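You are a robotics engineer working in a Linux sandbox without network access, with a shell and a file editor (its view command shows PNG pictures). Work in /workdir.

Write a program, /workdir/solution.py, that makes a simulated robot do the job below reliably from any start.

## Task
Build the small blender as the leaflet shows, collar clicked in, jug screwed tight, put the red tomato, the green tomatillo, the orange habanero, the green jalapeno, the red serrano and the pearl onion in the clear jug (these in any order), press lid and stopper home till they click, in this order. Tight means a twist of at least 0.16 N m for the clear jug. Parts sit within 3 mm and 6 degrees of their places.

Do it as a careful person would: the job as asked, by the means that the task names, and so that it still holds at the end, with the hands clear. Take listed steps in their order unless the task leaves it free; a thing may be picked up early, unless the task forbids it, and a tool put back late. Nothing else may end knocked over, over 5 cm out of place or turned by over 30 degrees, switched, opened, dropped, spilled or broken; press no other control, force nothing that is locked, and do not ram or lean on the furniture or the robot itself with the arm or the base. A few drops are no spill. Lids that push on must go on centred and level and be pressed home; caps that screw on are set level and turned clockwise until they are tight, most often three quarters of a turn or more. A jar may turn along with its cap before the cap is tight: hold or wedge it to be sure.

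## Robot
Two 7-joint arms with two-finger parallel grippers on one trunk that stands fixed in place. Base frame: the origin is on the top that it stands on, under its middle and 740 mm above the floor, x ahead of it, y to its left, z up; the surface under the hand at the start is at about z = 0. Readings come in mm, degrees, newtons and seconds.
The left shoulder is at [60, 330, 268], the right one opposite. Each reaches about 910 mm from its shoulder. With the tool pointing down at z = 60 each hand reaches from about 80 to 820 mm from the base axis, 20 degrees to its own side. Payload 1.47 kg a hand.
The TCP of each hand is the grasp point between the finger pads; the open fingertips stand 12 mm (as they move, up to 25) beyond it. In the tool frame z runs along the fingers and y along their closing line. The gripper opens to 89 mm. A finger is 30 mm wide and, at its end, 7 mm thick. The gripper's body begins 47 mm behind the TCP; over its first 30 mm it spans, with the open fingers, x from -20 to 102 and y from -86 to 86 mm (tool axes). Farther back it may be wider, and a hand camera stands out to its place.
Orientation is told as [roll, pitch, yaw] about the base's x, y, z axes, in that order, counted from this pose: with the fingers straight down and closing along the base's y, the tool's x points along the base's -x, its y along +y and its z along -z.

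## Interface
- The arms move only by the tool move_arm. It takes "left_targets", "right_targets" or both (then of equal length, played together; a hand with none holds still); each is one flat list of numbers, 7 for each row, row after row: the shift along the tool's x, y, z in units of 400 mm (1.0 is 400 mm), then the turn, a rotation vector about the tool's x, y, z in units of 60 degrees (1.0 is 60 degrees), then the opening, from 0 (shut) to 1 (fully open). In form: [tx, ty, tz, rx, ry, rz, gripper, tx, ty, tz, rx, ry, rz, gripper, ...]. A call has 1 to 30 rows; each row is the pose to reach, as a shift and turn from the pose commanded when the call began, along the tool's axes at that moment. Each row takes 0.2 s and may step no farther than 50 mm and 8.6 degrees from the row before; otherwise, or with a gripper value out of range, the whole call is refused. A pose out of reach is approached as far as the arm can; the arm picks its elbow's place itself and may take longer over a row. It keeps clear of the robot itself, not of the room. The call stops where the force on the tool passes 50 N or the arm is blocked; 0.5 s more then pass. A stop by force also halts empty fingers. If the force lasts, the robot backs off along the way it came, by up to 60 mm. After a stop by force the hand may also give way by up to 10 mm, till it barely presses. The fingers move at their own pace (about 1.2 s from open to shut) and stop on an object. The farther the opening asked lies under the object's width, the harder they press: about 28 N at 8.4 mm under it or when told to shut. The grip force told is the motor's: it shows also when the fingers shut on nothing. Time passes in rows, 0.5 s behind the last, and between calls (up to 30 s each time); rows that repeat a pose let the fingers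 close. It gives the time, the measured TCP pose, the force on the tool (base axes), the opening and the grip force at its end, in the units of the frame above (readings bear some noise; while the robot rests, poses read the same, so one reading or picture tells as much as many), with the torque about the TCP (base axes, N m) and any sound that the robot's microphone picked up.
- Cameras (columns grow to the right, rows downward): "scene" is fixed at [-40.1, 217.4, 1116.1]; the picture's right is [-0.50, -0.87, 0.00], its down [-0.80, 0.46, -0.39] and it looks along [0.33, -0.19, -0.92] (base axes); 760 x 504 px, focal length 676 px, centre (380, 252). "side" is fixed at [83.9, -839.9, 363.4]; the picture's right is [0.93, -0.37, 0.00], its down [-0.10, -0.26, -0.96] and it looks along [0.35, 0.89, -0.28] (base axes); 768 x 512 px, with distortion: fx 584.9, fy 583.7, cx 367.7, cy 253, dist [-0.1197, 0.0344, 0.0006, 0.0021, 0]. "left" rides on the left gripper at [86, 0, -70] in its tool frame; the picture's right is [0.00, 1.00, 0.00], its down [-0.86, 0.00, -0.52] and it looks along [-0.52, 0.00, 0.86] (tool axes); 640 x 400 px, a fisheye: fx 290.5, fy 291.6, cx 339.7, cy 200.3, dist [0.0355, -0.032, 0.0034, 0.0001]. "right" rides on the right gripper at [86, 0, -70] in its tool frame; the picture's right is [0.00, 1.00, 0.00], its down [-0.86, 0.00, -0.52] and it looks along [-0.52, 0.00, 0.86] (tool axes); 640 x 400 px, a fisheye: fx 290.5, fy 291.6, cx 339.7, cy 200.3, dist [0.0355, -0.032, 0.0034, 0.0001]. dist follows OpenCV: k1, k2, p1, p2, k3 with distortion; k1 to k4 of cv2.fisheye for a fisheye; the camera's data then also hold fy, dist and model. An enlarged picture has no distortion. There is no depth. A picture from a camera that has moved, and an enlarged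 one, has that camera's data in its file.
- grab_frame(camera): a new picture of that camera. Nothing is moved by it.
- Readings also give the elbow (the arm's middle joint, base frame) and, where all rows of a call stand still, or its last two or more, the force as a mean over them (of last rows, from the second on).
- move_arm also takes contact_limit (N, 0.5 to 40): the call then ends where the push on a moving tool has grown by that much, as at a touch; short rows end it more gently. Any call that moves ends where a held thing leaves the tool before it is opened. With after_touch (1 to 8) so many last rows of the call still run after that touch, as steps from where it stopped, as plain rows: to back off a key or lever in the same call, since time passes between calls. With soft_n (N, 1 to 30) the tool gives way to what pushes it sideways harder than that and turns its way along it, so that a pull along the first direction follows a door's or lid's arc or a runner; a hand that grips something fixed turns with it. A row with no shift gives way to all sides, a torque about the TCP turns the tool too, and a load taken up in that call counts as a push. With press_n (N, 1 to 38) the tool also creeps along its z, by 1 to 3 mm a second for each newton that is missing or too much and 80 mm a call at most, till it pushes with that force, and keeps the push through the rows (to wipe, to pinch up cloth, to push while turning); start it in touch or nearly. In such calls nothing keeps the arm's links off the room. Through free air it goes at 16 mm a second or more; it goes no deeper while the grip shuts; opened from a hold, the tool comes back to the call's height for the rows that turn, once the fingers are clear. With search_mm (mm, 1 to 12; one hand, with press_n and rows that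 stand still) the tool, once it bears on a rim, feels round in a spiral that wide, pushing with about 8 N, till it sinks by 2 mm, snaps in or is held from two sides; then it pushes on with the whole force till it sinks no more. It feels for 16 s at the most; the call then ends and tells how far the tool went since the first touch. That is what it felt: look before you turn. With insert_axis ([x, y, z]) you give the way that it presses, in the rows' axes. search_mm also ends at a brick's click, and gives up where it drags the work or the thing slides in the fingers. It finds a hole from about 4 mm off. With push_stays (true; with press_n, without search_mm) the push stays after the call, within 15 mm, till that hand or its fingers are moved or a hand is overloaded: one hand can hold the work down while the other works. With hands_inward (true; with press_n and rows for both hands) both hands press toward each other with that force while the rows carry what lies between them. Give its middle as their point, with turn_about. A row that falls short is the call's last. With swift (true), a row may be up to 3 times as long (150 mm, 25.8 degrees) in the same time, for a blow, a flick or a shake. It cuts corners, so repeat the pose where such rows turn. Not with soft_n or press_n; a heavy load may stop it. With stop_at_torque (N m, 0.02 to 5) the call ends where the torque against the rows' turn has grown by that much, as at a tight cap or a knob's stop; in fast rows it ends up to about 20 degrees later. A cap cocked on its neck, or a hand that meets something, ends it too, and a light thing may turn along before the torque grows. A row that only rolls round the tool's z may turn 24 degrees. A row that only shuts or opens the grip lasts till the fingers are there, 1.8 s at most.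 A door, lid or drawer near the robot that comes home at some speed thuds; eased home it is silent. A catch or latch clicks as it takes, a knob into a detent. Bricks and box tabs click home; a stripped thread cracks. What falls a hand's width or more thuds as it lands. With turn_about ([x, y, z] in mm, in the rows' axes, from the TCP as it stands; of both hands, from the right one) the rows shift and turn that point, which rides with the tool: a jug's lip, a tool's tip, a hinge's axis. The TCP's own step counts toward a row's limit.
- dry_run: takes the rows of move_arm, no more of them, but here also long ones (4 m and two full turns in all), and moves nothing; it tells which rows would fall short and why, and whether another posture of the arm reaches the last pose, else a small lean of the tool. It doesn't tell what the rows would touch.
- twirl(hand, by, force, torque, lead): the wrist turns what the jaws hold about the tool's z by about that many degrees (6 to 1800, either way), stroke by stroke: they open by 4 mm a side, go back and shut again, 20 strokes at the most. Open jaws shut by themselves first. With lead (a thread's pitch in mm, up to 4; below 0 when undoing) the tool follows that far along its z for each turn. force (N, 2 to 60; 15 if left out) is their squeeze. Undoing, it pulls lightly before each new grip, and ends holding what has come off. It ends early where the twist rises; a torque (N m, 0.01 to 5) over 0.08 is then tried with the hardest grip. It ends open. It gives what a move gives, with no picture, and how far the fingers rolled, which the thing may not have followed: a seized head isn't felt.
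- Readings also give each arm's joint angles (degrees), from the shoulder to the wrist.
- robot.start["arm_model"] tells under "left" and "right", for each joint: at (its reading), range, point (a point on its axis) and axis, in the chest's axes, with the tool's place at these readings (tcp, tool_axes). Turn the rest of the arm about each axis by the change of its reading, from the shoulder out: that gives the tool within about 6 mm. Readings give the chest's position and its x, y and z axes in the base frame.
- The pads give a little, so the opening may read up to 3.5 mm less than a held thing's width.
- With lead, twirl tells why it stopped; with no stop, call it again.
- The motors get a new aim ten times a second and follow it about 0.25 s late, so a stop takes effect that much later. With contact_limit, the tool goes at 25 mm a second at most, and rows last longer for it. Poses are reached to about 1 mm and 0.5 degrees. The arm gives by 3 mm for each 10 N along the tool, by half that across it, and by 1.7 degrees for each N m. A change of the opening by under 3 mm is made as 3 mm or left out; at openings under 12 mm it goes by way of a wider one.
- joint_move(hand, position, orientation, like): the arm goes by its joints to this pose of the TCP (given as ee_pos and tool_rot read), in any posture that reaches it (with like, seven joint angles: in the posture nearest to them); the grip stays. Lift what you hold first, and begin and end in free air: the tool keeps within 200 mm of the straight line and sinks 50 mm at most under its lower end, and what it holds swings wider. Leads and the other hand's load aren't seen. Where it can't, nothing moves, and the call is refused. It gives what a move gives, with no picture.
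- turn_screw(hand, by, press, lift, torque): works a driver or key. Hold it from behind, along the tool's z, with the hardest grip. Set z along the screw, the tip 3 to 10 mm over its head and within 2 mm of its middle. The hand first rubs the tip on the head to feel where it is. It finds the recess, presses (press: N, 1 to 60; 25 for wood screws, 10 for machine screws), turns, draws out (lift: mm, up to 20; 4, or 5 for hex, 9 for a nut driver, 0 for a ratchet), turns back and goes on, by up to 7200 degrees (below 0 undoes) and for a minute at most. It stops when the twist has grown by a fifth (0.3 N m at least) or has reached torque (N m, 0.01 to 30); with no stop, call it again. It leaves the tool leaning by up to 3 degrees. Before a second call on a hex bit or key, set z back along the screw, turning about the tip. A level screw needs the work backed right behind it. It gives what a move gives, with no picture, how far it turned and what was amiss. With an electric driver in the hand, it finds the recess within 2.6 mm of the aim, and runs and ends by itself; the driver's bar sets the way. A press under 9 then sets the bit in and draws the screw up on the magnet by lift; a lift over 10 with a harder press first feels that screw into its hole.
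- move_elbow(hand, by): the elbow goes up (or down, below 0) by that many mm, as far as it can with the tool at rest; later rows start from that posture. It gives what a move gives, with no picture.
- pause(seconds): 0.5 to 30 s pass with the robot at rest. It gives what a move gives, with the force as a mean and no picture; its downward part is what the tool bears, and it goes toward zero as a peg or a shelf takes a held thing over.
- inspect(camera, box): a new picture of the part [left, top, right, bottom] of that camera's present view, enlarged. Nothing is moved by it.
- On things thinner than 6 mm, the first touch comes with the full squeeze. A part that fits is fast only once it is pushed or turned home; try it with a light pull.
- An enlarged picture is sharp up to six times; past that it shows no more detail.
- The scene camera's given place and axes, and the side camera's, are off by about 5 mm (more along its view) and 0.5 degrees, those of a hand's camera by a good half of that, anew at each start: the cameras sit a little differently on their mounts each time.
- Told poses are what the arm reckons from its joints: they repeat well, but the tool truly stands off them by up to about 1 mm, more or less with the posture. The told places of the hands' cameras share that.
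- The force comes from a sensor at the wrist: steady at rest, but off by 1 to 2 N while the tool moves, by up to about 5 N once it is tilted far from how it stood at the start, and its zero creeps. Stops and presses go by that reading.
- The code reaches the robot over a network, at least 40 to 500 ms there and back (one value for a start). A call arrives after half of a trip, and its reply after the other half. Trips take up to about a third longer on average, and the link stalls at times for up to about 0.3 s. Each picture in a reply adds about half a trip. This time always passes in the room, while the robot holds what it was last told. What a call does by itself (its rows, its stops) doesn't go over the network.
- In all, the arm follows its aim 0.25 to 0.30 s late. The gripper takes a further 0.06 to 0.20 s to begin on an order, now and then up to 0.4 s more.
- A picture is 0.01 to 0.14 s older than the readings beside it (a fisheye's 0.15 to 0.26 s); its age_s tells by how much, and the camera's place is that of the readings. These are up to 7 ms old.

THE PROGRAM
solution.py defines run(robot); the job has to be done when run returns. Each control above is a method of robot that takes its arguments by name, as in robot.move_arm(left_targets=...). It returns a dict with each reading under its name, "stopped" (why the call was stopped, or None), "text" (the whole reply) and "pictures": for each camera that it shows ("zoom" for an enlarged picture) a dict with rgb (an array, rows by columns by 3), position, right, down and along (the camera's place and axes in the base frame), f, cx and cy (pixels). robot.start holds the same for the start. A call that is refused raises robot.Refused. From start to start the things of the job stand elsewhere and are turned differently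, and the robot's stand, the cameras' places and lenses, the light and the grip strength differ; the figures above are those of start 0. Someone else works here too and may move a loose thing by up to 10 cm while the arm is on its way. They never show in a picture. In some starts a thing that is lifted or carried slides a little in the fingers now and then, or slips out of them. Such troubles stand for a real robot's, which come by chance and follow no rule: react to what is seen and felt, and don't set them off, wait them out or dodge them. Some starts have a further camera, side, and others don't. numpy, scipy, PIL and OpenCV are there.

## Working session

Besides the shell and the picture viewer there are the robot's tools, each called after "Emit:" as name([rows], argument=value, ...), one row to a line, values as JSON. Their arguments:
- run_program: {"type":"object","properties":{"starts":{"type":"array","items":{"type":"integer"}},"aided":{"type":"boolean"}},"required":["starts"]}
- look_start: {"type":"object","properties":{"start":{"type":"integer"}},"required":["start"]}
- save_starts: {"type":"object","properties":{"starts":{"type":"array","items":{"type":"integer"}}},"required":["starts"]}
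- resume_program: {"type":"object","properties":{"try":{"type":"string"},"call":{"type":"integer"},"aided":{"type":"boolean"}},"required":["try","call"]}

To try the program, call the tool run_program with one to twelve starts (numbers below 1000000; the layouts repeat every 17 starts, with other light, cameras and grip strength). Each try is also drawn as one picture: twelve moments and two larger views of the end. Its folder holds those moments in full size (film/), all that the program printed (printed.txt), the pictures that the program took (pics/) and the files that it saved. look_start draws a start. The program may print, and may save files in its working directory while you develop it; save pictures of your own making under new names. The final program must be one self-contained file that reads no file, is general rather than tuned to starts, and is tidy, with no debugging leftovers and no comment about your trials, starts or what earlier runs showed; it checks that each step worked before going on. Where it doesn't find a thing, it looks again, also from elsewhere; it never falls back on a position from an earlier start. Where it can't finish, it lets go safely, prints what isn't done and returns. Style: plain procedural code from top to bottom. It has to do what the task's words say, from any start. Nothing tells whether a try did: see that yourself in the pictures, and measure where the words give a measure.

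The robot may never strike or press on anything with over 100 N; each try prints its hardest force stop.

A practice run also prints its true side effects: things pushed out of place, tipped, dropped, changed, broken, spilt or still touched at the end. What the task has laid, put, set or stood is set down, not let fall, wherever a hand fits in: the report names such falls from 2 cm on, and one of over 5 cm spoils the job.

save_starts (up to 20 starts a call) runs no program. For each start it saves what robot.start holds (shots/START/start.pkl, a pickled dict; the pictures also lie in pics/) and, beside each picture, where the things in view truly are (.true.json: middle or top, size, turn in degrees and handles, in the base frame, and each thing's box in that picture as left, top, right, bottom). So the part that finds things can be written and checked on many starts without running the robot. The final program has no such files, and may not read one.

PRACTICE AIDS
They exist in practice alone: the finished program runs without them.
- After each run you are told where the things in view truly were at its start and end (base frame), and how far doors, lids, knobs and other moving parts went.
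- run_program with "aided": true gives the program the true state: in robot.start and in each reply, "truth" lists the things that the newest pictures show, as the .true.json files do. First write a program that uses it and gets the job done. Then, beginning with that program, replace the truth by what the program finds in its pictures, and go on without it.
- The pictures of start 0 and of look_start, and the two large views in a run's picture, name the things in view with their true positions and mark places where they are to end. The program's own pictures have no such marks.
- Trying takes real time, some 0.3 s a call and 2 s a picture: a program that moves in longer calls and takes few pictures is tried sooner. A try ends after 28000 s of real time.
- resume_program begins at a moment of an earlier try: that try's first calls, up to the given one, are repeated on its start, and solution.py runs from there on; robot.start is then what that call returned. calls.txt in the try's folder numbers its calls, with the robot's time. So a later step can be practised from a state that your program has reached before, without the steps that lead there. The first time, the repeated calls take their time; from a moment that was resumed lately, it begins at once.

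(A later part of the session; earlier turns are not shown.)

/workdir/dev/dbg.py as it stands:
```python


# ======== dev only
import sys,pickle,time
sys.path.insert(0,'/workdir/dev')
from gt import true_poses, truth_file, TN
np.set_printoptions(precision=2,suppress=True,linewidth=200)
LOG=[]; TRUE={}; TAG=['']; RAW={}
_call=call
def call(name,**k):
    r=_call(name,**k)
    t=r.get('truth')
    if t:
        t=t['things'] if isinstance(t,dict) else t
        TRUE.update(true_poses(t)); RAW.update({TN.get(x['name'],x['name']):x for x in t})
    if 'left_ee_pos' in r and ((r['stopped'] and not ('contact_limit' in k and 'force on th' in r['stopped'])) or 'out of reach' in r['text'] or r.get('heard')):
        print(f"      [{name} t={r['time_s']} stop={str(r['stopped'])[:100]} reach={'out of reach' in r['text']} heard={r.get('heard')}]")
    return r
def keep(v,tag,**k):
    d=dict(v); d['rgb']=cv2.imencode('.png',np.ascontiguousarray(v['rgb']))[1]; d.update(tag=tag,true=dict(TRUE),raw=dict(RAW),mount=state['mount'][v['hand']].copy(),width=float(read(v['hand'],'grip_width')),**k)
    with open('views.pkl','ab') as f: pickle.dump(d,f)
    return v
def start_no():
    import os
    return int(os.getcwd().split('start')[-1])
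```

```bash
cd /workdir && ls && wc -l src/*.py dev/log.py dev/dbg.py && cat mk.sh && cat src/a_base.py
```

```text
__pycache__
dev
mk.sh
my
pics
runs
shots
solution.py
src
start0
tools_list.py
  375 src/a_base.py
   47 src/b_view.py
  199 src/c_edges.py
  118 src/d_spot.py
  200 src/e_sight.py
  128 src/f_pick.py
  193 src/g_place.py
   63 src/h_run.py
   49 dev/log.py
   25 dev/dbg.py
 1397 total
#!/bin/bash
# mk.sh [dev script]: builds solution.py from src/, with the dev helpers if a script is named
cd /workdir
if [ -z "$1" ]; then cat src/*.py > solution.py; else cat src/*.py dev/dbg.py $(for f in "$@"; do echo dev/$f.py; done) > solution.py; fi
python3 -m py_compile solution.py
"""Builds the small blender, fills it with the vegetables and closes it.

Lengths are in mm, angles in degrees and forces in N. A pose is a 4 x 4 matrix.
A part's own frame has its origin in the middle of its foot and z along its axis.
"""
import cv2
import numpy as np
from scipy import ndimage, optimize
from scipy.spatial.transform import Rotation

HANDS = ("left", "right")
X, Y, Z = np.eye(3)
FULL_OPENING = 88.8
TRAVEL_HEIGHT = 400
TABLE_DEPTH = 715
VEGETABLES = ("tomato", "tomatillo", "onion", "habanero", "jalapeno", "serrano")

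# Cylinders round each thing, for keeping clear of it: x of the axis, radius, foot, top.
BULK = {
    "motor": [(0, 80, 0, 50), (0, 62, 0, 92), (0, 38, 0, 104)],
    "collar": [(0, 38, 0, 8), (0, 29, 0, 20)],
    "rotor": [(0, 24, 0, 20), (0, 7, 0, 37)],
    "gasket": [(0, 24, 0, 4)],
    "jug": [(0, 25, 0, 20), (0, 46, 25, 80), (0, 52, 80, 149), (70, 12, 50, 141), (88, 9, 50, 141)],
    "lid": [(0, 57, 0, 13), (0, 23, 0, 28)],
    "stopper": [(0, 19, 0, 24)],
    "tomato": [(0, 21, 0, 36)],
    "tomatillo": [(0, 19, 0, 31)],
    "onion": [(0, 17, 0, 31)],
    "habanero": [(0, 15, 0, 30)],
    "jalapeno": [(-15, 11, 0, 20), (0, 11, 0, 20), (15, 11, 0, 20)],
    "serrano": [(-17, 9, 0, 16), (0, 9, 0, 16), (17, 9, 0, 16)],
}

state = {}
things = {}


class Trouble(Exception):
    """The job can't be carried on."""


# ---------------------------------------------------------------- geometry

def unit(vector):
    return vector / np.linalg.norm(vector, axis=-1, keepdims=True)


def wrap(angle, period=360):
    return (angle + period / 2) % period - period / 2


def bearing(vector):
    return np.degrees(np.arctan2(vector[..., 1], vector[..., 0]))


def slant(pose):
    """The angle between a pose's z and the vertical."""
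    return np.degrees(np.arccos(np.clip(pose[2, 2], -1, 1)))


def shift(*by):
    pose = np.eye(4)
    pose[:3, 3] = np.hstack(by)
    return pose


def turn(axis, angle=1):
    pose = np.eye(4)
    pose[:3, :3] = Rotation.from_rotvec(np.multiply(axis, angle), degrees=True).as_matrix()
    return pose


def placed(pose, position):
    return shift(position - pose[:3, 3]) @ pose


def carry(pose, points):
    return np.asarray(points) @ pose[:3, :3].T + pose[:3, 3]


def relative(origin, pose):
    return np.linalg.inv(origin) @ pose


def rotation_of(pose):
    return Rotation.from_matrix(pose[..., :3, :3]).as_rotvec(degrees=True)


def between(start, end, share):
    step = relative(start, end)
    return start @ shift(share * step[:3, 3]) @ turn(rotation_of(step), share)


def downward(heading, pitch=0):
    """Fingers down, the camera's side toward heading; pitch swings the tips to that side."""
    return turn(Z, heading) @ turn(Y, -pitch) @ turn(X, 180)


def tip_reach(opening):
    """How far the fingertips stand beyond the TCP."""
    return np.sqrt(55 ** 2 - (opening / 2 - 8.9) ** 2) - 30


# ---------------------------------------------------------------- robot calls

def call(name, **arguments):
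    reply = getattr(state["robot"], name)(**arguments)
    if "left_ee_pos" in reply:
        state["reading"] = reply
        state["heard"] += str(reply.get("heard") or "")
    return reply


def read(hand, name):
    return np.array(state["reading"][f"{hand}_{name}"], float)


def tool(hand):
    pose = shift(read(hand, "ee_pos"))
    angles = Rotation.from_euler("xyz", read(hand, "tool_rot"), degrees=True)
    pose[:3, :3] = angles.as_matrix() @ np.diag([-1.0, 1, -1])
    return pose


def force(hand):
    return read(hand, "mean force" if f"{hand}_mean force" in state["reading"] else "contact_force")


def row(hand, step, opening=None):
    opening = state["opening"][hand] if opening is None else opening
    return [*step[:3, 3] / 400, *rotation_of(step) / 60, np.clip(opening / FULL_OPENING, 0, 1)]


def play(hand, rows, **options):
    """Runs the rows; true if they ran to their end."""
    reply = call("move_arm", **{f"{hand}_targets": np.ravel(rows).tolist()}, **options)
    return not reply["stopped"] and "out of reach" not in reply["text"]


def move(hand, goal, pace=40, hold=0, **options):
    """Moves the tool straight to a pose, at most pace mm a row."""
    step = relative(tool(hand), goal)
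    count = int(max(np.linalg.norm(step[:3, 3]) / pace, np.linalg.norm(rotation_of(step)) / 7)) + 1
    if count + hold > 30:
        halfway = between(tool(hand), goal, 0.5)
        return move(hand, halfway, pace, **options) and move(hand, goal, pace, hold, **options)
    shares = np.minimum(np.arange(1, count + hold + 1) / count, 1)
    return play(hand, [row(hand, between(np.eye(4), step, share)) for share in shares], **options)


def nudge(hand, by, **options):
    return move(hand, shift(by) @ tool(hand), **options)


def settle(hand, goal, within=0.3, pace=15):
    """Moves to a pose and works off what friction in the joints leaves."""
    for _ in range(5):
        if not move(hand, goal, pace, hold=1):
            return False
        if np.linalg.norm(tool(hand)[:3, 3] - goal[:3, 3]) < within:
            break
    return True


def touch(hand, goal, limit=3):
    """Creeps to a pose until the tool meets something; true if it did."""
    for _ in range(8):
        before = tool(hand)[:3, 3]
        if move(hand, goal, 4, contact_limit=limit):
            return False
        if np.linalg.norm(goal[:3, 3] - before) - np.linalg.norm(goal[:3, 3] - tool(hand)[:3, 3]) < 1:
            break
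    return True


def wait(hand, rows=3, **options):
    return play(hand, [row(hand, np.eye(4))] * rows, **options)


def set_opening(hand, opening):
    state["opening"][hand] = opening
    wait(hand, 1)
    return float(read(hand, "grip_width"))


# ---------------------------------------------------------------- planning

def shoulder(hand):
    return np.add(state["arms"][hand]["point"][0], read_chest())


def read_chest():
    return np.array(state["reading"]["chest position"])


def arm_frames(hand, joints):
    """Tool poses, and the joints' places and axes, for an array of postures."""
    arm = state["arms"][hand]
    pose = np.tile(shift(read_chest()), (len(joints), 1, 1))
    points, axes = np.zeros((2, len(joints), 7, 3))
    for i, (point, axis) in enumerate(zip(np.array(arm["point"]), unit(np.array(arm["axis"])))):
        points[:, i] = pose[:, :3, :3] @ point + pose[:, :3, 3]
        axes[:, i] = pose[:, :3, :3] @ axis
        swing = Rotation.from_rotvec(np.outer(joints[:, i] - arm["at"][i], axis), degrees=True)
        pose[:, :3, :3] = pose[:, :3, :3] @ swing.as_matrix()
        pose[:, :3, 3] = points[:, i] - pose[:, :3, :3] @ point
    end = shift(arm["tcp"])
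    end[:3, :3] = np.transpose(arm["tool_axes"])
    return pose @ end, points, axes


def plain_postures(hand, poses):
    """Elbow-up postures from which to start the search for the poses."""
    side = 1 if hand == "right" else -1
    azimuth = bearing(poses[:, :3, 3] - 200 * poses[:, :3, 2] - shoulder(hand))
    heading = np.degrees(np.arctan2(poses[:, 1, 0] + poses[:, 0, 1], poses[:, 0, 0] - poses[:, 1, 1]))
    joints = np.tile([0.0, 0, 0, 110, 0, 70, 0], (len(poses), 1))
    joints[:, 0] = side * azimuth
    joints[:, 6] = np.clip(side * wrap(azimuth - heading), -160, 160)
    return joints


def solve_postures(hand, poses, joints):
    """Damped inverse kinematics; gives the postures and how far each misses its pose."""
    low, high = np.transpose(state["arms"][hand]["range"])
    for count in range(24):
        now, points, axes = arm_frames(hand, joints)
        miss = np.hstack([poses[:, :3, 3] - now[:, :3, 3], 3.5 * rotation_of(poses @ np.linalg.inv(now))])
        size = np.linalg.norm(miss, axis=1)
        effect = np.dstack([np.cross(axes, now[:, None, :3, 3] - points), 200 * axes])
        inverse = effect @ np.linalg.inv(effect.transpose(0, 2, 1) @ effect + 100 * np.eye(6))
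        relax = np.radians(joints) * [0, 0, -0.3, 0, -0.1, 0, 0] * (count < 16)
        wanted = miss * np.minimum(1, 150 / (size + 1e-6))[:, None] - np.einsum("nj,njk->nk", relax, effect)
        joints = np.clip(joints + np.degrees(relax + np.einsum("njk,nk->nj", inverse, wanted)), low + 3, high - 3)
    return joints, size


def load_balls(hand):
    """Balls round what a hand holds, in its tool's frame."""
    if not state["held"][hand]:
        return np.zeros((0, 4))
    name, held = state["held"][hand]
    return np.array([(*carry(held, (x, 0, (foot + top) / 2)), max(radius, (top - foot) / 2))
                     for x, radius, foot, top in BULK[name]])


def hand_balls(opening):
    """Balls round the fingers, the gripper, its camera and the wrist: x, y, z, radius."""
    tip, half = tip_reach(opening), opening / 2
    balls = [(x, half + 3.5, tip - 4, 4) for x in (-11, 0, 11)]
    balls += [(x, half + 7, tip - z, 8) for x in (-7, 7) for z in (20, 36)]
    balls += [(0, 41 + 0.31 * opening, z, 17) for z in (-42, -68)] + [(0, 18, -92, 38)]
    balls += [(x, -y, z, radius) for x, y, z, radius in balls]
    return np.array(balls + [(85, 0, -78, 27), (50, 0, -110, 22), (0, 0, -150, 46), (0, 0, -205, 50)])


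def clearance(balls, ignore=()):
    """The least gap between each set of balls and the table or the things on it."""
    centres, radii = balls[..., :3], balls[..., 3]
    gaps = np.where(radii > 5, np.minimum(centres[..., 2], TABLE_DEPTH - centres[..., 0]), np.inf)
    for name in things.keys() - set(ignore):
        x, y, z = np.moveaxis(carry(np.linalg.inv(things[name]), centres), -1, 0)
        if name == "leaflet":
            gaps = np.minimum(gaps, np.max([0.58 * z - 0.81 * x, abs(y) - 220, z - 265], axis=0) - 10)
        for middle, radius, foot, top in BULK.get(name, []):
            out, over = np.hypot(x - middle, y) - radius, np.maximum(z - top, foot - z)
            gap = np.hypot(np.maximum(out, 0), np.maximum(over, 0)) + np.minimum(np.maximum(out, over), 0)
            gaps = np.minimum(gaps, gap)
    return (gaps - radii).min(-1)


def above(hand, pose, height=TRAVEL_HEIGHT):
    """The pose raised to travelling height, at a distance from the shoulder that suits the arm."""
    outward = (pose[:3, 3] - 200 * pose[:3, 2] - shoulder(hand)) * [1, 1, 0]
    distance = np.linalg.norm(outward)
    inward = outward * (np.clip(distance, 260, 560) / distance - 1)
    return shift(inward + Z * max(0, height - pose[2, 3])) @ pose


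def option(hand, path, opening, cost=0, **notes):
    return dict(hand=hand, path=path, opening=opening, cost=cost + state["handicap"][hand], **notes)


def rank(options, ignore=()):
    """Sorts ways through a path of poses by posture and clearance, and drops those that won't do."""
    for hand in HANDS:
        own = [way for way in options if way["hand"] == hand]
        if not own:
            continue
        paths = np.array([way["path"] for way in own])
        balls = np.array([hand_balls(way["opening"]) for way in own])
        low, high = np.transpose(state["arms"][hand]["range"])
        joints = plain_postures(hand, paths[:, 0])
        worst, tightest = np.zeros(len(own)), np.full(len(own), np.inf)
        for i, poses in enumerate(paths.transpose(1, 0, 2, 3)):
            joints, miss = solve_postures(hand, poses, joints)
            if i == 0:
                first = joints
            points = arm_frames(hand, joints)[1]
            centres = np.einsum("nij,nbj->nbi", poses[:, :3, :3], balls[..., :3]) + poses[:, None, :3, 3]
            arm = [share * points[:, 3] + (1 - share) * points[:, 4] for share in (0, 0.3, 0.6, 1)]
            body = np.dstack([centres, balls[..., 3]])
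            whole = np.hstack([body, np.dstack([np.stack(arm, 1), np.full((len(own), 4), 58)])])
            from_base = (body[..., :3] - shoulder(hand))
            from_base[..., 2] = np.maximum(from_base[..., 2] - 60, 0)
            base_gap = (np.linalg.norm(from_base, axis=-1) - body[..., 3]).min(1) - 70
            tightest = np.min([tightest, clearance(whole, ignore), base_gap], axis=0)
            margin = np.minimum(joints - low, high - joints)
            stretch = np.linalg.norm(points[:, 4] - shoulder(hand), axis=1)
            strain = ((np.maximum(14 - margin, 0) / 6) ** 2).sum(1) + (np.maximum(stretch - 520, 0) / 70) ** 2
            strain += (joints[:, 2] / 35) ** 2 + (joints[:, 4] / 100) ** 2 + (joints[:, 6] / 85) ** 4
            strain += (np.maximum(20 - joints[:, 5], 0) / 20) ** 2
            worst = np.maximum(worst, np.where(miss < 1.5, strain, np.inf))
        for way, strain, gap, joints in zip(own, worst, tightest, first):
            way["joints"] = joints
            way["total"] = way["cost"] + strain + (max(18 - gap, 0) / 6) ** 2 if gap > 0 else np.inf
    return sorted((way for way in options if way["total"] < np.inf), key=lambda way: way["total"])


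def rise(hand, height=TRAVEL_HEIGHT):
    """Goes up to travelling height, the first stretch straight."""
    if tool(hand)[2, 3] < height - 60:
        nudge(hand, Z * min(110, height - 60 - tool(hand)[2, 3]))
    if tool(hand)[2, 3] < height - 25:
        move(hand, above(hand, tool(hand), height))


def swing(hand, pose, joints):
    """Goes by the joints to a pose in free air; false if the way isn't clear or the robot can't."""
    poses = arm_frames(hand, np.linspace(read(hand, "joint angles"), joints, 12)[1:-1])[0]
    balls = np.vstack([hand_balls(state["opening"][hand]), load_balls(hand)])
    if min(clearance(np.hstack([carry(on_way, balls[:, :3]), balls[:, 3:]])) for on_way in poses) < 15:
        return False
    angles = Rotation.from_matrix(pose[:3, :3] @ np.diag([-1.0, 1, -1])).as_euler("xyz", degrees=True)
    try:
        call("joint_move", hand=hand, position=pose[:3, 3].tolist(), orientation=angles.tolist(), like=joints.tolist())
    except state["robot"].Refused:
        return False
    return np.linalg.norm(tool(hand)[:3, 3] - pose[:3, 3]) < 10


def park(hand):
    """Takes a hand out to its own side, clear of the work."""
    heading = 40 if hand == "left" else -40
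    pose = placed(downward(heading), shoulder(hand) + carry(turn(Z, heading), [310, 0, 130]))
    if np.linalg.norm(tool(hand)[:3, 3] - pose[:3, 3]) > 30:
        rise(hand)
        swing(hand, pose, solve_postures(hand, pose[None], plain_postures(hand, pose[None]))[0][0])


def reaches(hand, path):
    """Asks the robot whether the hand gets through the path from where it is."""
    rows = [row(hand, relative(tool(hand), pose)) for pose in path]
    reply = call("dry_run", **{f"{hand}_targets": np.ravel(rows).tolist()})
    return not reply.get(f"{hand} hand would fall short")


def start_on(options, ignore=()):
    """Brings a hand to the start of the best way that the robot can follow, and gives that way."""
    for way in rank(options, ignore)[:8]:
        hand = way["hand"]
        park(HANDS[hand == "left"])
        rise(hand, min(TRAVEL_HEIGHT, way["path"][0][2, 3]))
        if swing(hand, way["path"][0], way["joints"]) and (len(way["path"]) == 1 or reaches(hand, way["path"][1:])):
            return way
    return None


def begin(robot):
    things.clear()
    state.update(robot=robot, reading=robot.start, arms=robot.start["arm_model"], heard="", built=["motor"],
                 leads={}, missed=[], held=dict.fromkeys(HANDS), handicap=dict.fromkeys(HANDS, 0),
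                 opening=dict.fromkeys(HANDS, FULL_OPENING), mount=dict.fromkeys(HANDS, np.eye(4)))
    state["lens"] = {hand: as_view(robot.start["pictures"][hand], hand) for hand in HANDS}
```

```bash
cd /workdir && cat src/b_view.py src/c_edges.py src/d_spot.py
```

```text
# ---------------------------------------------------------------- pictures

def as_view(picture, hand):
    """A picture with its camera's pose in the frame of the tool that carries it."""
    camera = shift(picture["position"])
    camera[:3, :3] = np.transpose([picture["right"], picture["down"], picture["along"]])
    return dict(picture, hand=hand, tool=tool(hand), camera=relative(tool(hand), camera),
                width=float(read(hand, "grip_width")), load=state["held"][hand])


def eye(view):
    return view["tool"] @ state["mount"][view["hand"]] @ view["camera"]


def project(view, points):
    x, y, z = np.moveaxis(carry(np.linalg.inv(eye(view)), points), -1, 0)
    if view.get("model") == "fisheye":
        off = np.hypot(x, y) + 1e-9
        angle = np.minimum(np.arctan2(off, z), 1.4)
        scale = angle * np.polyval([*view["dist"][::-1], 1], angle ** 2) / off
    else:
        scale = 1 / np.maximum(z, 1)
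    return np.stack([view["cx"] + view["f"] * x * scale, view["cy"] + view.get("fy", view["f"]) * y * scale], -1)


def wide_view(hand):
    wait(hand, 2)
    return as_view(call("grab_frame", camera=hand)["pictures"][hand], hand)


def close_view(hand, point, radius):
    """An enlarged picture of what lies within a radius of a point."""
    wait(hand, 2)
    lens = dict(state["lens"][hand], tool=tool(hand))
    corners = project(lens, point + radius * np.array([(1, 0), (-1, 0), (0, 1), (0, -1)]) @ eye(lens)[:3, :2].T)
    size = np.array(lens["rgb"].shape[1::-1])
    first = np.clip(corners.min(0), 0, size - 40)
    box = np.hstack([first, np.clip(corners.max(0), first + 40, size)])
    return as_view(call("inspect", camera=hand, box=box.round().astype(int).tolist())["pictures"]["zoom"], hand)


def viewpoint(point, heading, pitch, distance):
    """The tool pose from which the hand's camera looks straight at a point."""
    pose = downward(heading, pitch)
    return placed(pose, point - carry(pose, np.array([86, 0, -70]) + distance * np.array([-0.517, 0, 0.856])))


# ---------------------------------------------------------------- measuring parts by their edges

# solid: rings of material that hide what lies behind them (inner and outer radius, foot, top).
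# rings: circular edges (radius, height, weight). walls: cones whose outline shows (radius and
# height at both ends, weight). lines: straight edges (both ends, weight).
MODELS = {
    "motor": dict(
        solid=[(12, 56, 80, 92), (30, 37, 92, 103)],
        rings=[(56, 92, 1), (56, 80, 1), (12, 92, 1), (12, 80, 1)]),
    "slots": dict(
        lines=[((s * 29.6, y * 7.4, 103), (s * 35.4, y * 8.8, 103), 1) for s in (1, -1) for y in (1, -1)]
        + [((x, -4.5, 103), (x, 4.5, 103), -0.7) for x in (-37, -30, 30, 37)]),
    "collar": dict(
        solid=[(9.9, 29, 0, 4), (25, 29, 0, 20)],
        rings=[(29, 20, 1), (29, 0, 0.5), (25, 20, 1), (9.9, 4, 1), (9.9, 0, 0.5)],
        walls=[(29, 8, 29, 20, 1)]),
    "tabs": dict(
        solid=[(0, 29, 0, 20)],
        lines=[((s * 30.5, y, 7), (s * 37.5, y, 7), 1) for s in (1, -1) for y in (4.5, -4.5)]
        + [((s * 38, -4, 7), (s * 38, 4, 7), 1) for s in (1, -1)]),
    "rotor": dict(
        solid=[(0, 24, 11, 13), (0, 6.5, 13, 37)],
        rings=[(24.1, 13, 1), (24.1, 11, 0.3)],
        walls=[(6.5, 22, 6.5, 35, 1)]),
    "gasket": dict(
        solid=[(18.7, 24, 0, 4)],
        rings=[(24, 4, 1), (24, 0, 1), (18.7, 4, 1), (18.7, 0, 1)]),
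    "lid": dict(
        solid=[(15, 57, 10, 13), (15, 23, 13, 28)],
        rings=[(57, 13, 1), (23, 28, 1), (15, 28, 1)]),
    "stopper": dict(
        solid=[(0, 18.6, 9.4, 22.3)],
        rings=[(18.6, 22.3, 1), (18.9, 9.4, 1)],
        walls=[(19, 11, 19, 21, 1)]),
    "jug": dict(
        rings=[(53.3, 149.3, 1), (24.1, 0, 1)],
        walls=[(42.8, 33, 53.2, 147, 1), (24.6, 14, 38.6, 29, 1), (24.1, 1, 24.1, 11, 1)],
        tubes=[((60, 0, 56), (78, 0, 59), 7.2, 1), ((87, 0, 75), (89, 0, 118), 7.2, 1),
               ((64, 0, 134), (78, 0, 134), 7.2, 1)]),
}


def model_edges(name, viewer):
    """Points along a part's edges as seen from a place in its frame: points, tangents, weights."""
    model = MODELS[name]
    chains, lines = [], list(model.get("lines", []))
    for radius, height, weight in model.get("rings", []):
        angles = np.linspace(0, 2 * np.pi, int(24 + 2 * radius), endpoint=False)
        cos, sin = np.cos(angles), np.sin(angles)
        chains.append(np.stack(np.broadcast_arrays(radius * cos, radius * sin, height, -sin, cos, 0, weight), 1))
    for r0, z0, r1, z1, weight in model.get("walls", []):
        share = (r0 + (r1 - r0) * (viewer[2] - z0) / (z1 - z0)) / np.hypot(*viewer[:2])
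        for side in (1, -1) if abs(share) < 0.9 else ():
            spin = turn(Z, bearing(viewer) + side * np.degrees(np.arccos(share)))
            lines.append((*carry(spin, [(r0, 0, z0), (r1, 0, z1)]), weight))
    for start, end, radius, weight in model.get("tubes", []):
        aside = radius * unit(np.cross(np.subtract(end, start), viewer - start))
        lines += [(start + side * aside, end + side * aside, weight) for side in (1, -1)]
    for start, end, weight in lines:
        along = np.subtract(end, start)
        points = np.linspace(start, end, int(4 + np.linalg.norm(along) / 3))
        chains.append(np.hstack([points, np.tile([*unit(along), weight], (len(points), 1))]))
    table = np.vstack(chains)
    return table[:, :3], table[:, 3:6], table[:, 6]


def visible_edges(name, pose, view):
    """The part's edges, with weight zero where the part itself, the fingers or their load hide them."""
    viewer = relative(pose, eye(view))[:3, 3]
    points, tangents, weights = model_edges(name, viewer)
    rays = points[:, None] + unit(viewer - points)[:, None] * np.geomspace(0.5, 110, 28)[:, None]
    radius, height = np.hypot(rays[..., 0], rays[..., 1]), rays[..., 2]
    hidden = np.zeros(radius.shape, bool)
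    for inner, outer, foot, top in MODELS[name].get("solid", []):
        hidden |= (radius > inner + 0.02) & (radius < outer - 0.02) & (height > foot + 0.02) & (height < top - 0.02)
    x, y, z = np.moveaxis(carry(relative(view["tool"], pose), rays), -1, 0)
    out, back = abs(y) - view["width"] / 2, tip_reach(view["width"]) - z
    hidden |= (abs(x) < 16.5) & (back > -1) & (out > -0.5) & (out < 9 + 0.25 * back)
    hidden = hidden.any(1)
    if view.get("load") and view["load"][0] not in (name, "jug", "gasket"):
        frame = relative(view["tool"] @ view["load"][1], pose)
        ends, start = carry(frame, points), carry(frame, viewer)
        for _, radius, *levels in BULK[view["load"][0]]:
            for level in levels:
                share = (level - start[2]) / (ends[:, 2:] - start[2])
                hidden |= (share[:, 0] < 1) & (np.linalg.norm((start + share * (ends - start))[:, :2], axis=1) < radius + 1)
    return points, tangents, weights * ~hidden


def sample(image, pixels):
    pixels = pixels.astype(np.float32)
    return cv2.remap(image, pixels[..., 0], pixels[..., 1], cv2.INTER_LINEAR, borderMode=cv2.BORDER_REPLICATE)


def softened(view, blur):
    if blur not in view:
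        view[blur] = cv2.GaussianBlur(np.log(view["rgb"].astype(np.float32) + 14), (0, 0), blur)
    return view[blur]


def in_picture(view, pose, points, tangents):
    """Pixels of edge points, the directions across the edges, and pixels per mm there."""
    pixels = project(view, carry(pose, points))
    along = project(view, carry(pose, points + 0.1 * tangents)) - pixels
    scale = view["f"] / np.linalg.norm(carry(pose, points) - eye(view)[:3, 3], axis=1)
    inside = ((pixels > 4) & (pixels < np.array(view["rgb"].shape[1::-1]) - 5)).all(1)
    return pixels, unit(along[:, ::-1] * [1, -1] + 1e-9), scale, inside


def contrast(view, pixels, across, blur):
    """How plain an edge is at each pixel, from 0 to 1; the first axis runs along the edges."""
    image = softened(view, blur)
    step = sample(image, pixels + across * blur) - sample(image, pixels - across * blur)
    return np.linalg.norm(ndimage.uniform_filter1d(step, 3, axis=0), axis=-1)


def match_edges(name, pose, view, reach):
    """Finds the picture's edge next to each edge point of the part, up to reach mm away."""
    points, tangents, weights = visible_edges(name, pose, view)
    pixels, across, scale, inside = in_picture(view, pose, points, tangents)
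    span = max(3, int(reach * np.median(scale)))
    offsets = np.arange(-span - 1, span + 2)
    strength = contrast(view, pixels[:, None] + across[:, None] * offsets[:, None], across[:, None], 1.3)
    before, here, after = strength[:, :-2], strength[:, 1:-1], strength[:, 2:]
    appeal = (here >= before) * (here >= after) * here / (here + 0.15) * np.exp(-(offsets[1:-1] / span) ** 2)
    best = np.arange(len(points)), appeal.argmax(1)
    bend = np.maximum(2 * here[best] - before[best] - after[best], 1e-6)
    offset = offsets[1:-1][best[1]] + np.clip((after[best] - before[best]) / (2 * bend), -0.5, 0.5)
    plain = (appeal[best] > 0) * here[best] ** 2 / (here[best] ** 2 + 0.08 ** 2)
    goal, near = pixels + across * offset[:, None], np.maximum(0.35, 1.2 / scale)
    return points, goal, across / scale[:, None], weights * inside, plain, near


def small_move(values):
    return shift(values[:3]) @ turn(values[3:])


def fit_edges(name, pose, view, spread, reach=2.5):
    """Refines a part's pose, which may be off by spread along and about the part's axes.

    Gives the pose and the share of the part's edges that the picture bears out.
    """
    middle = shift(0, 0, MODELS[name]["rings"][0][1])
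    values, firmness = np.zeros(6), np.array(spread, float) ** -2

    def moved(values):
        return pose @ middle @ small_move(values) @ np.linalg.inv(middle)

    def misses(values):
        return ((project(view, carry(moved(values), points)) - goal) * across).sum(1)

    for width in np.geomspace(reach, reach / 4, 7):
        points, goal, across, weights, plain, near = match_edges(name, moved(values), view, width)
        miss = misses(values)
        slopes = np.transpose([misses(values + 0.01 * step) - miss for step in np.eye(6)]) / 0.01
        change = np.zeros(6)
        for tolerance in np.geomspace(width, width / 3, 5):
            trust = 2 * weights * plain / (1 + ((miss + slopes @ change) / tolerance) ** 2) ** 2
            change = -np.linalg.solve(slopes.T * trust @ slopes + np.diag(firmness),
                                      slopes.T * trust @ miss + values * firmness)
        values = values + change
    return moved(values), np.sum(weights * plain * (abs(misses(values)) < near)) / (weights.sum() + 5)


def search_edges(name, pose, view, reach, step):
    """The level shift of a pose, by up to reach, at which the part's edges fit best: score and pose."""
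    grid = np.arange(-reach, reach + step / 2, step)
    shifts = np.stack(np.broadcast_arrays(grid[:, None], grid, 0), -1).reshape(-1, 3)
    points, tangents, weights = visible_edges(name, pose, view)
    pixels, across, scale, inside = in_picture(view, pose, points, tangents)
    pixels = project(view, carry(pose, points)[:, None] + shifts)
    strength = contrast(view, pixels, across[:, None], max(1, round(0.5 * step * np.median(scale))))
    scores = (weights * inside) @ (strength / (strength + 0.2)) / (abs(weights) @ inside + 5)
    return scores.max(), shift(shifts[scores.argmax()]) @ pose


def find_slots(name, pose, view):
    """How well the collar's tabs or the motor's slots show at each degree of half a turn."""
    return np.array([search_edges(name, pose @ turn(Z, yaw), view, 0, 0.8)[0] for yaw in range(180)])


def solve_mount(views, poses):
    """Sets the camera's seat so that the motor, as measured in each view, stands in one place.

    Gives how far the measurements then lie apart.
    """
    hand, seat = views[0]["hand"], shift(views[0]["camera"][:3, 3])
    seen = [carry(relative(eye(view), pose), 92 * Z) for view, pose in zip(views, poses)]

    def misses(values):
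        state["mount"][hand] = seat @ small_move(values) @ np.linalg.inv(seat)
        places = np.array([carry(eye(view), point) for view, point in zip(views, seen)])
        return (places - [*places[:, :2].mean(0), 92]) * [1, 1, 0.4]

    values = optimize.least_squares(
        lambda values: np.hstack([misses(values).ravel() / 0.3, values / [3, 3, 4, 0.2, 0.2, 0.2]]), np.zeros(6)).x
    return abs(misses(values)).max()


# ---------------------------------------------------------------- spotting things by colour and outline

def oval(length, width=None, count=20):
    """An outline, counter-clockwise; with a negative length it runs the other way, as round a hole."""
    angles = np.linspace(0, 2 * np.pi, count, endpoint=False)
    return np.stack([length * np.cos(angles), abs(width or length) * np.sin(angles)], 1)


def polygon(corners, count):
    corners = np.array([*corners, corners[0]], float)
    marks = np.hstack([0, np.cumsum(np.linalg.norm(np.diff(corners, axis=0), axis=1))])
    return np.transpose([np.interp(np.linspace(0, marks[-1], count, endpoint=False), marks, c) for c in corners.T])


# Middle and half width of the hue, and the saturation that makes it plain.
HUES = {"red": (5, 16, 0.35), "orange": (31, 12, 0.22), "lime": (70, 18, 0.3), "green": (104, 19, 0.25),
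        "teal": (163, 25, 0.15)}

# Colour, heights of the outline, its slack, how deep the colour reaches in from it,
# the turns to try, and the outlines seen from above.
LOOKS = {
    "motor": ("grey", (90,), 7, 14, [0], [oval(56, count=30), oval(-12, count=8)]),
    "collar": ("dark", (10, 26), 4.5, 11, [0], [oval(29, count=24), oval(-10, count=8)]),
    "rotor": ("grey", (21,), 5, 20, [0], [oval(23)]),
    "gasket": ("red", (17,), 2.7, 2.7, [0], [oval(24), oval(-18.7)]),
    "jug": ("grey", (52,), 8, 22, range(0, 360, 10),
            [polygon([(-75, -25), (-62, -25), (-42, -44), (75, -54), (75, 54), (-42, 44), (-62, 25), (-75, 25)], 44)]),
    "lid": ("teal", (20,), 7, 14, [0], [oval(57, count=30), oval(-14, count=6)]),
    "stopper": ("dark", (14, 30), 4.5, 15, [0], [oval(19)]),
    "tomato": ("red", (26,), 6, 10, [0], [oval(21)]),
    "tomatillo": ("lime", (24,), 6, 10, [0], [oval(18.5)]),
    "onion": ("white", (24,), 5, 10, [0], [oval(17)]),
    "habanero": ("orange", (23,), 5, 8, [0], [oval(14.5)]),
    "jalapeno": ("green", (18,), 4.5, 8, range(0, 180, 10), [oval(23, 10)]),
    "serrano": ("red", (16,), 4.5, 7, range(0, 180, 10), [oval(23, 8)]),
    "leaflet": ("grey", (0,), 12, 24, (-6, -3, 0, 3, 6), [polygon([(40, 215), (0, 215), (0, -215), (40, -215)], 60)[:32]]),
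}


def ramp(value, start, end):
    return np.clip((value - start) / (end - start), 0, 1)


def shades(rgb, colour):
    """For each pixel, a level that is higher on a thing of this colour than beside it, and how well the colour fits."""
    high, low = rgb.max(-1), rgb.min(-1)
    saturation = (high - low) / (high + 12)
    if colour in HUES:
        hue, spread, plain = HUES[colour]
        fits = ramp(abs(wrap(cv2.cvtColor(rgb, cv2.COLOR_RGB2HSV)[..., 0] - hue)), spread + 3, spread - 3)
        return fits * saturation / plain, fits
    level = {"dark": -np.log(high + 8) / 0.3, "white": np.log(low + 8) / 0.25, "grey": -saturation / 0.2}[colour]
    return level, ramp(saturation, 0.55, 0.38)


def unblocked(view):
    """A mask of the picture without its border and without the hand that took it."""
    if "unblocked" not in view:
        mask = np.zeros(view["rgb"].shape[:2], np.float32)
        mask[2:-2, 2:-2] = 1
        balls = np.vstack([hand_balls(view["width"])[:-4], [(18, y, -62, 14) for y in range(-50, 51, 10)]])
        centres = carry(view["tool"], balls[:, :3])
        edges = project(view, centres[:, None] + (balls[:, 3:, None] + 4) * oval(1) @ eye(view)[:3, :2].T)
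        for edge in np.clip(edges, -9000, 9000).astype(np.int32):
            cv2.fillPoly(mask, [edge], 0)
        view["unblocked"] = mask
    return view["unblocked"]


def flattened(view, colour, ground, heights, cell):
    """A view laid onto level planes: their shades, which cells it shows, and how steeply it looks at them."""
    rays = np.dstack([ground, np.full(ground.shape[:2], heights[-1])]) - eye(view)[:3, 3]
    distance = np.linalg.norm(rays, axis=-1)
    rgb = cv2.GaussianBlur(view["rgb"].astype(np.float32), (0, 0), max(0.5, 0.3 * cell * view["f"] / distance.min()))
    layers = []
    for height in heights:
        pixels = project(view, np.dstack([ground, np.full(distance.shape, height)]))
        layers.append(shades(sample(rgb, pixels), colour))
    shown = sample(unblocked(view), pixels) * (rays @ eye(view)[:3, 2] > 0.55 * distance)
    return np.array(layers), shown, abs(rays[..., 2]) / distance


def spot(name, views, middle, reach):
    """Where a thing may lie within reach of a point: scores from 0 to 1 and level poses, best first."""
    colour, heights, slack, depth, turns, outlines = LOOKS[name]
    points = np.vstack(outlines)
    outward = np.vstack([unit(np.gradient(line, axis=0)[:, ::-1] * [1, -1]) for line in outlines])
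    probes = points[:, None] + outward[:, None] * np.array([-slack, -depth, slack, 2.3 * slack])[:, None]
    cell = slack / 1.5
    rim = int(np.linalg.norm(probes, axis=-1).max() / cell) + 2
    nx, ny = (np.ones(2) * reach / cell).astype(int)
    ground = middle[:2] + cell * np.moveaxis(np.mgrid[-nx - rim:nx + rim + 1, -ny - rim:ny + rim + 1], 0, -1)

    def window(layer, offset):
        x, y = rim + np.round(offset / cell).astype(int)
        return layer[..., x:x + 2 * nx + 1, y:y + 2 * ny + 1]

    total, weights = np.zeros((2, len(turns), 2 * nx + 1, 2 * ny + 1), np.float32)
    for view in views:
        layers, shown, steepness = flattened(view, colour, ground, heights, cell)
        for i, angle in enumerate(turns):
            votes, cover = 0, 0
            for probe in probes @ turn(Z, angle)[:2, :2].T:
                inner, core, outer, far = (window(layers[:, 0], offset) for offset in probe)
                step = np.clip(np.minimum(inner, core) - np.maximum(outer, far), 0, 1)
                seen = window(shown, probe[0]) * window(shown, probe[2]) / len(probes)
                votes, cover = votes + seen * (step * window(layers[:, 1], probe[0])).max(0), cover + seen
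            weight = (cover * window(steepness, np.zeros(2))) ** 6
            total[i] += weight * ndimage.maximum_filter(votes, 1 + 2 * int(7 / cell) * (len(views) > 1))
            weights[i] += weight
    scores = total / np.maximum(weights, 0.1)
    best = ndimage.gaussian_filter(scores.max(0), 0.7 if len(views) == 1 else 5 / cell)
    peaks = np.argwhere((best == ndimage.maximum_filter(best, int(30 / cell))) & (best > 0.2))
    found = [(scores[:, x, y].max(), shift(ground[x + rim, y + rim], heights[0]) @ turn(Z, turns[scores[:, x, y].argmax()]))
             for x, y in peaks]
    return sorted(found, key=lambda item: -item[0])[:6]
```

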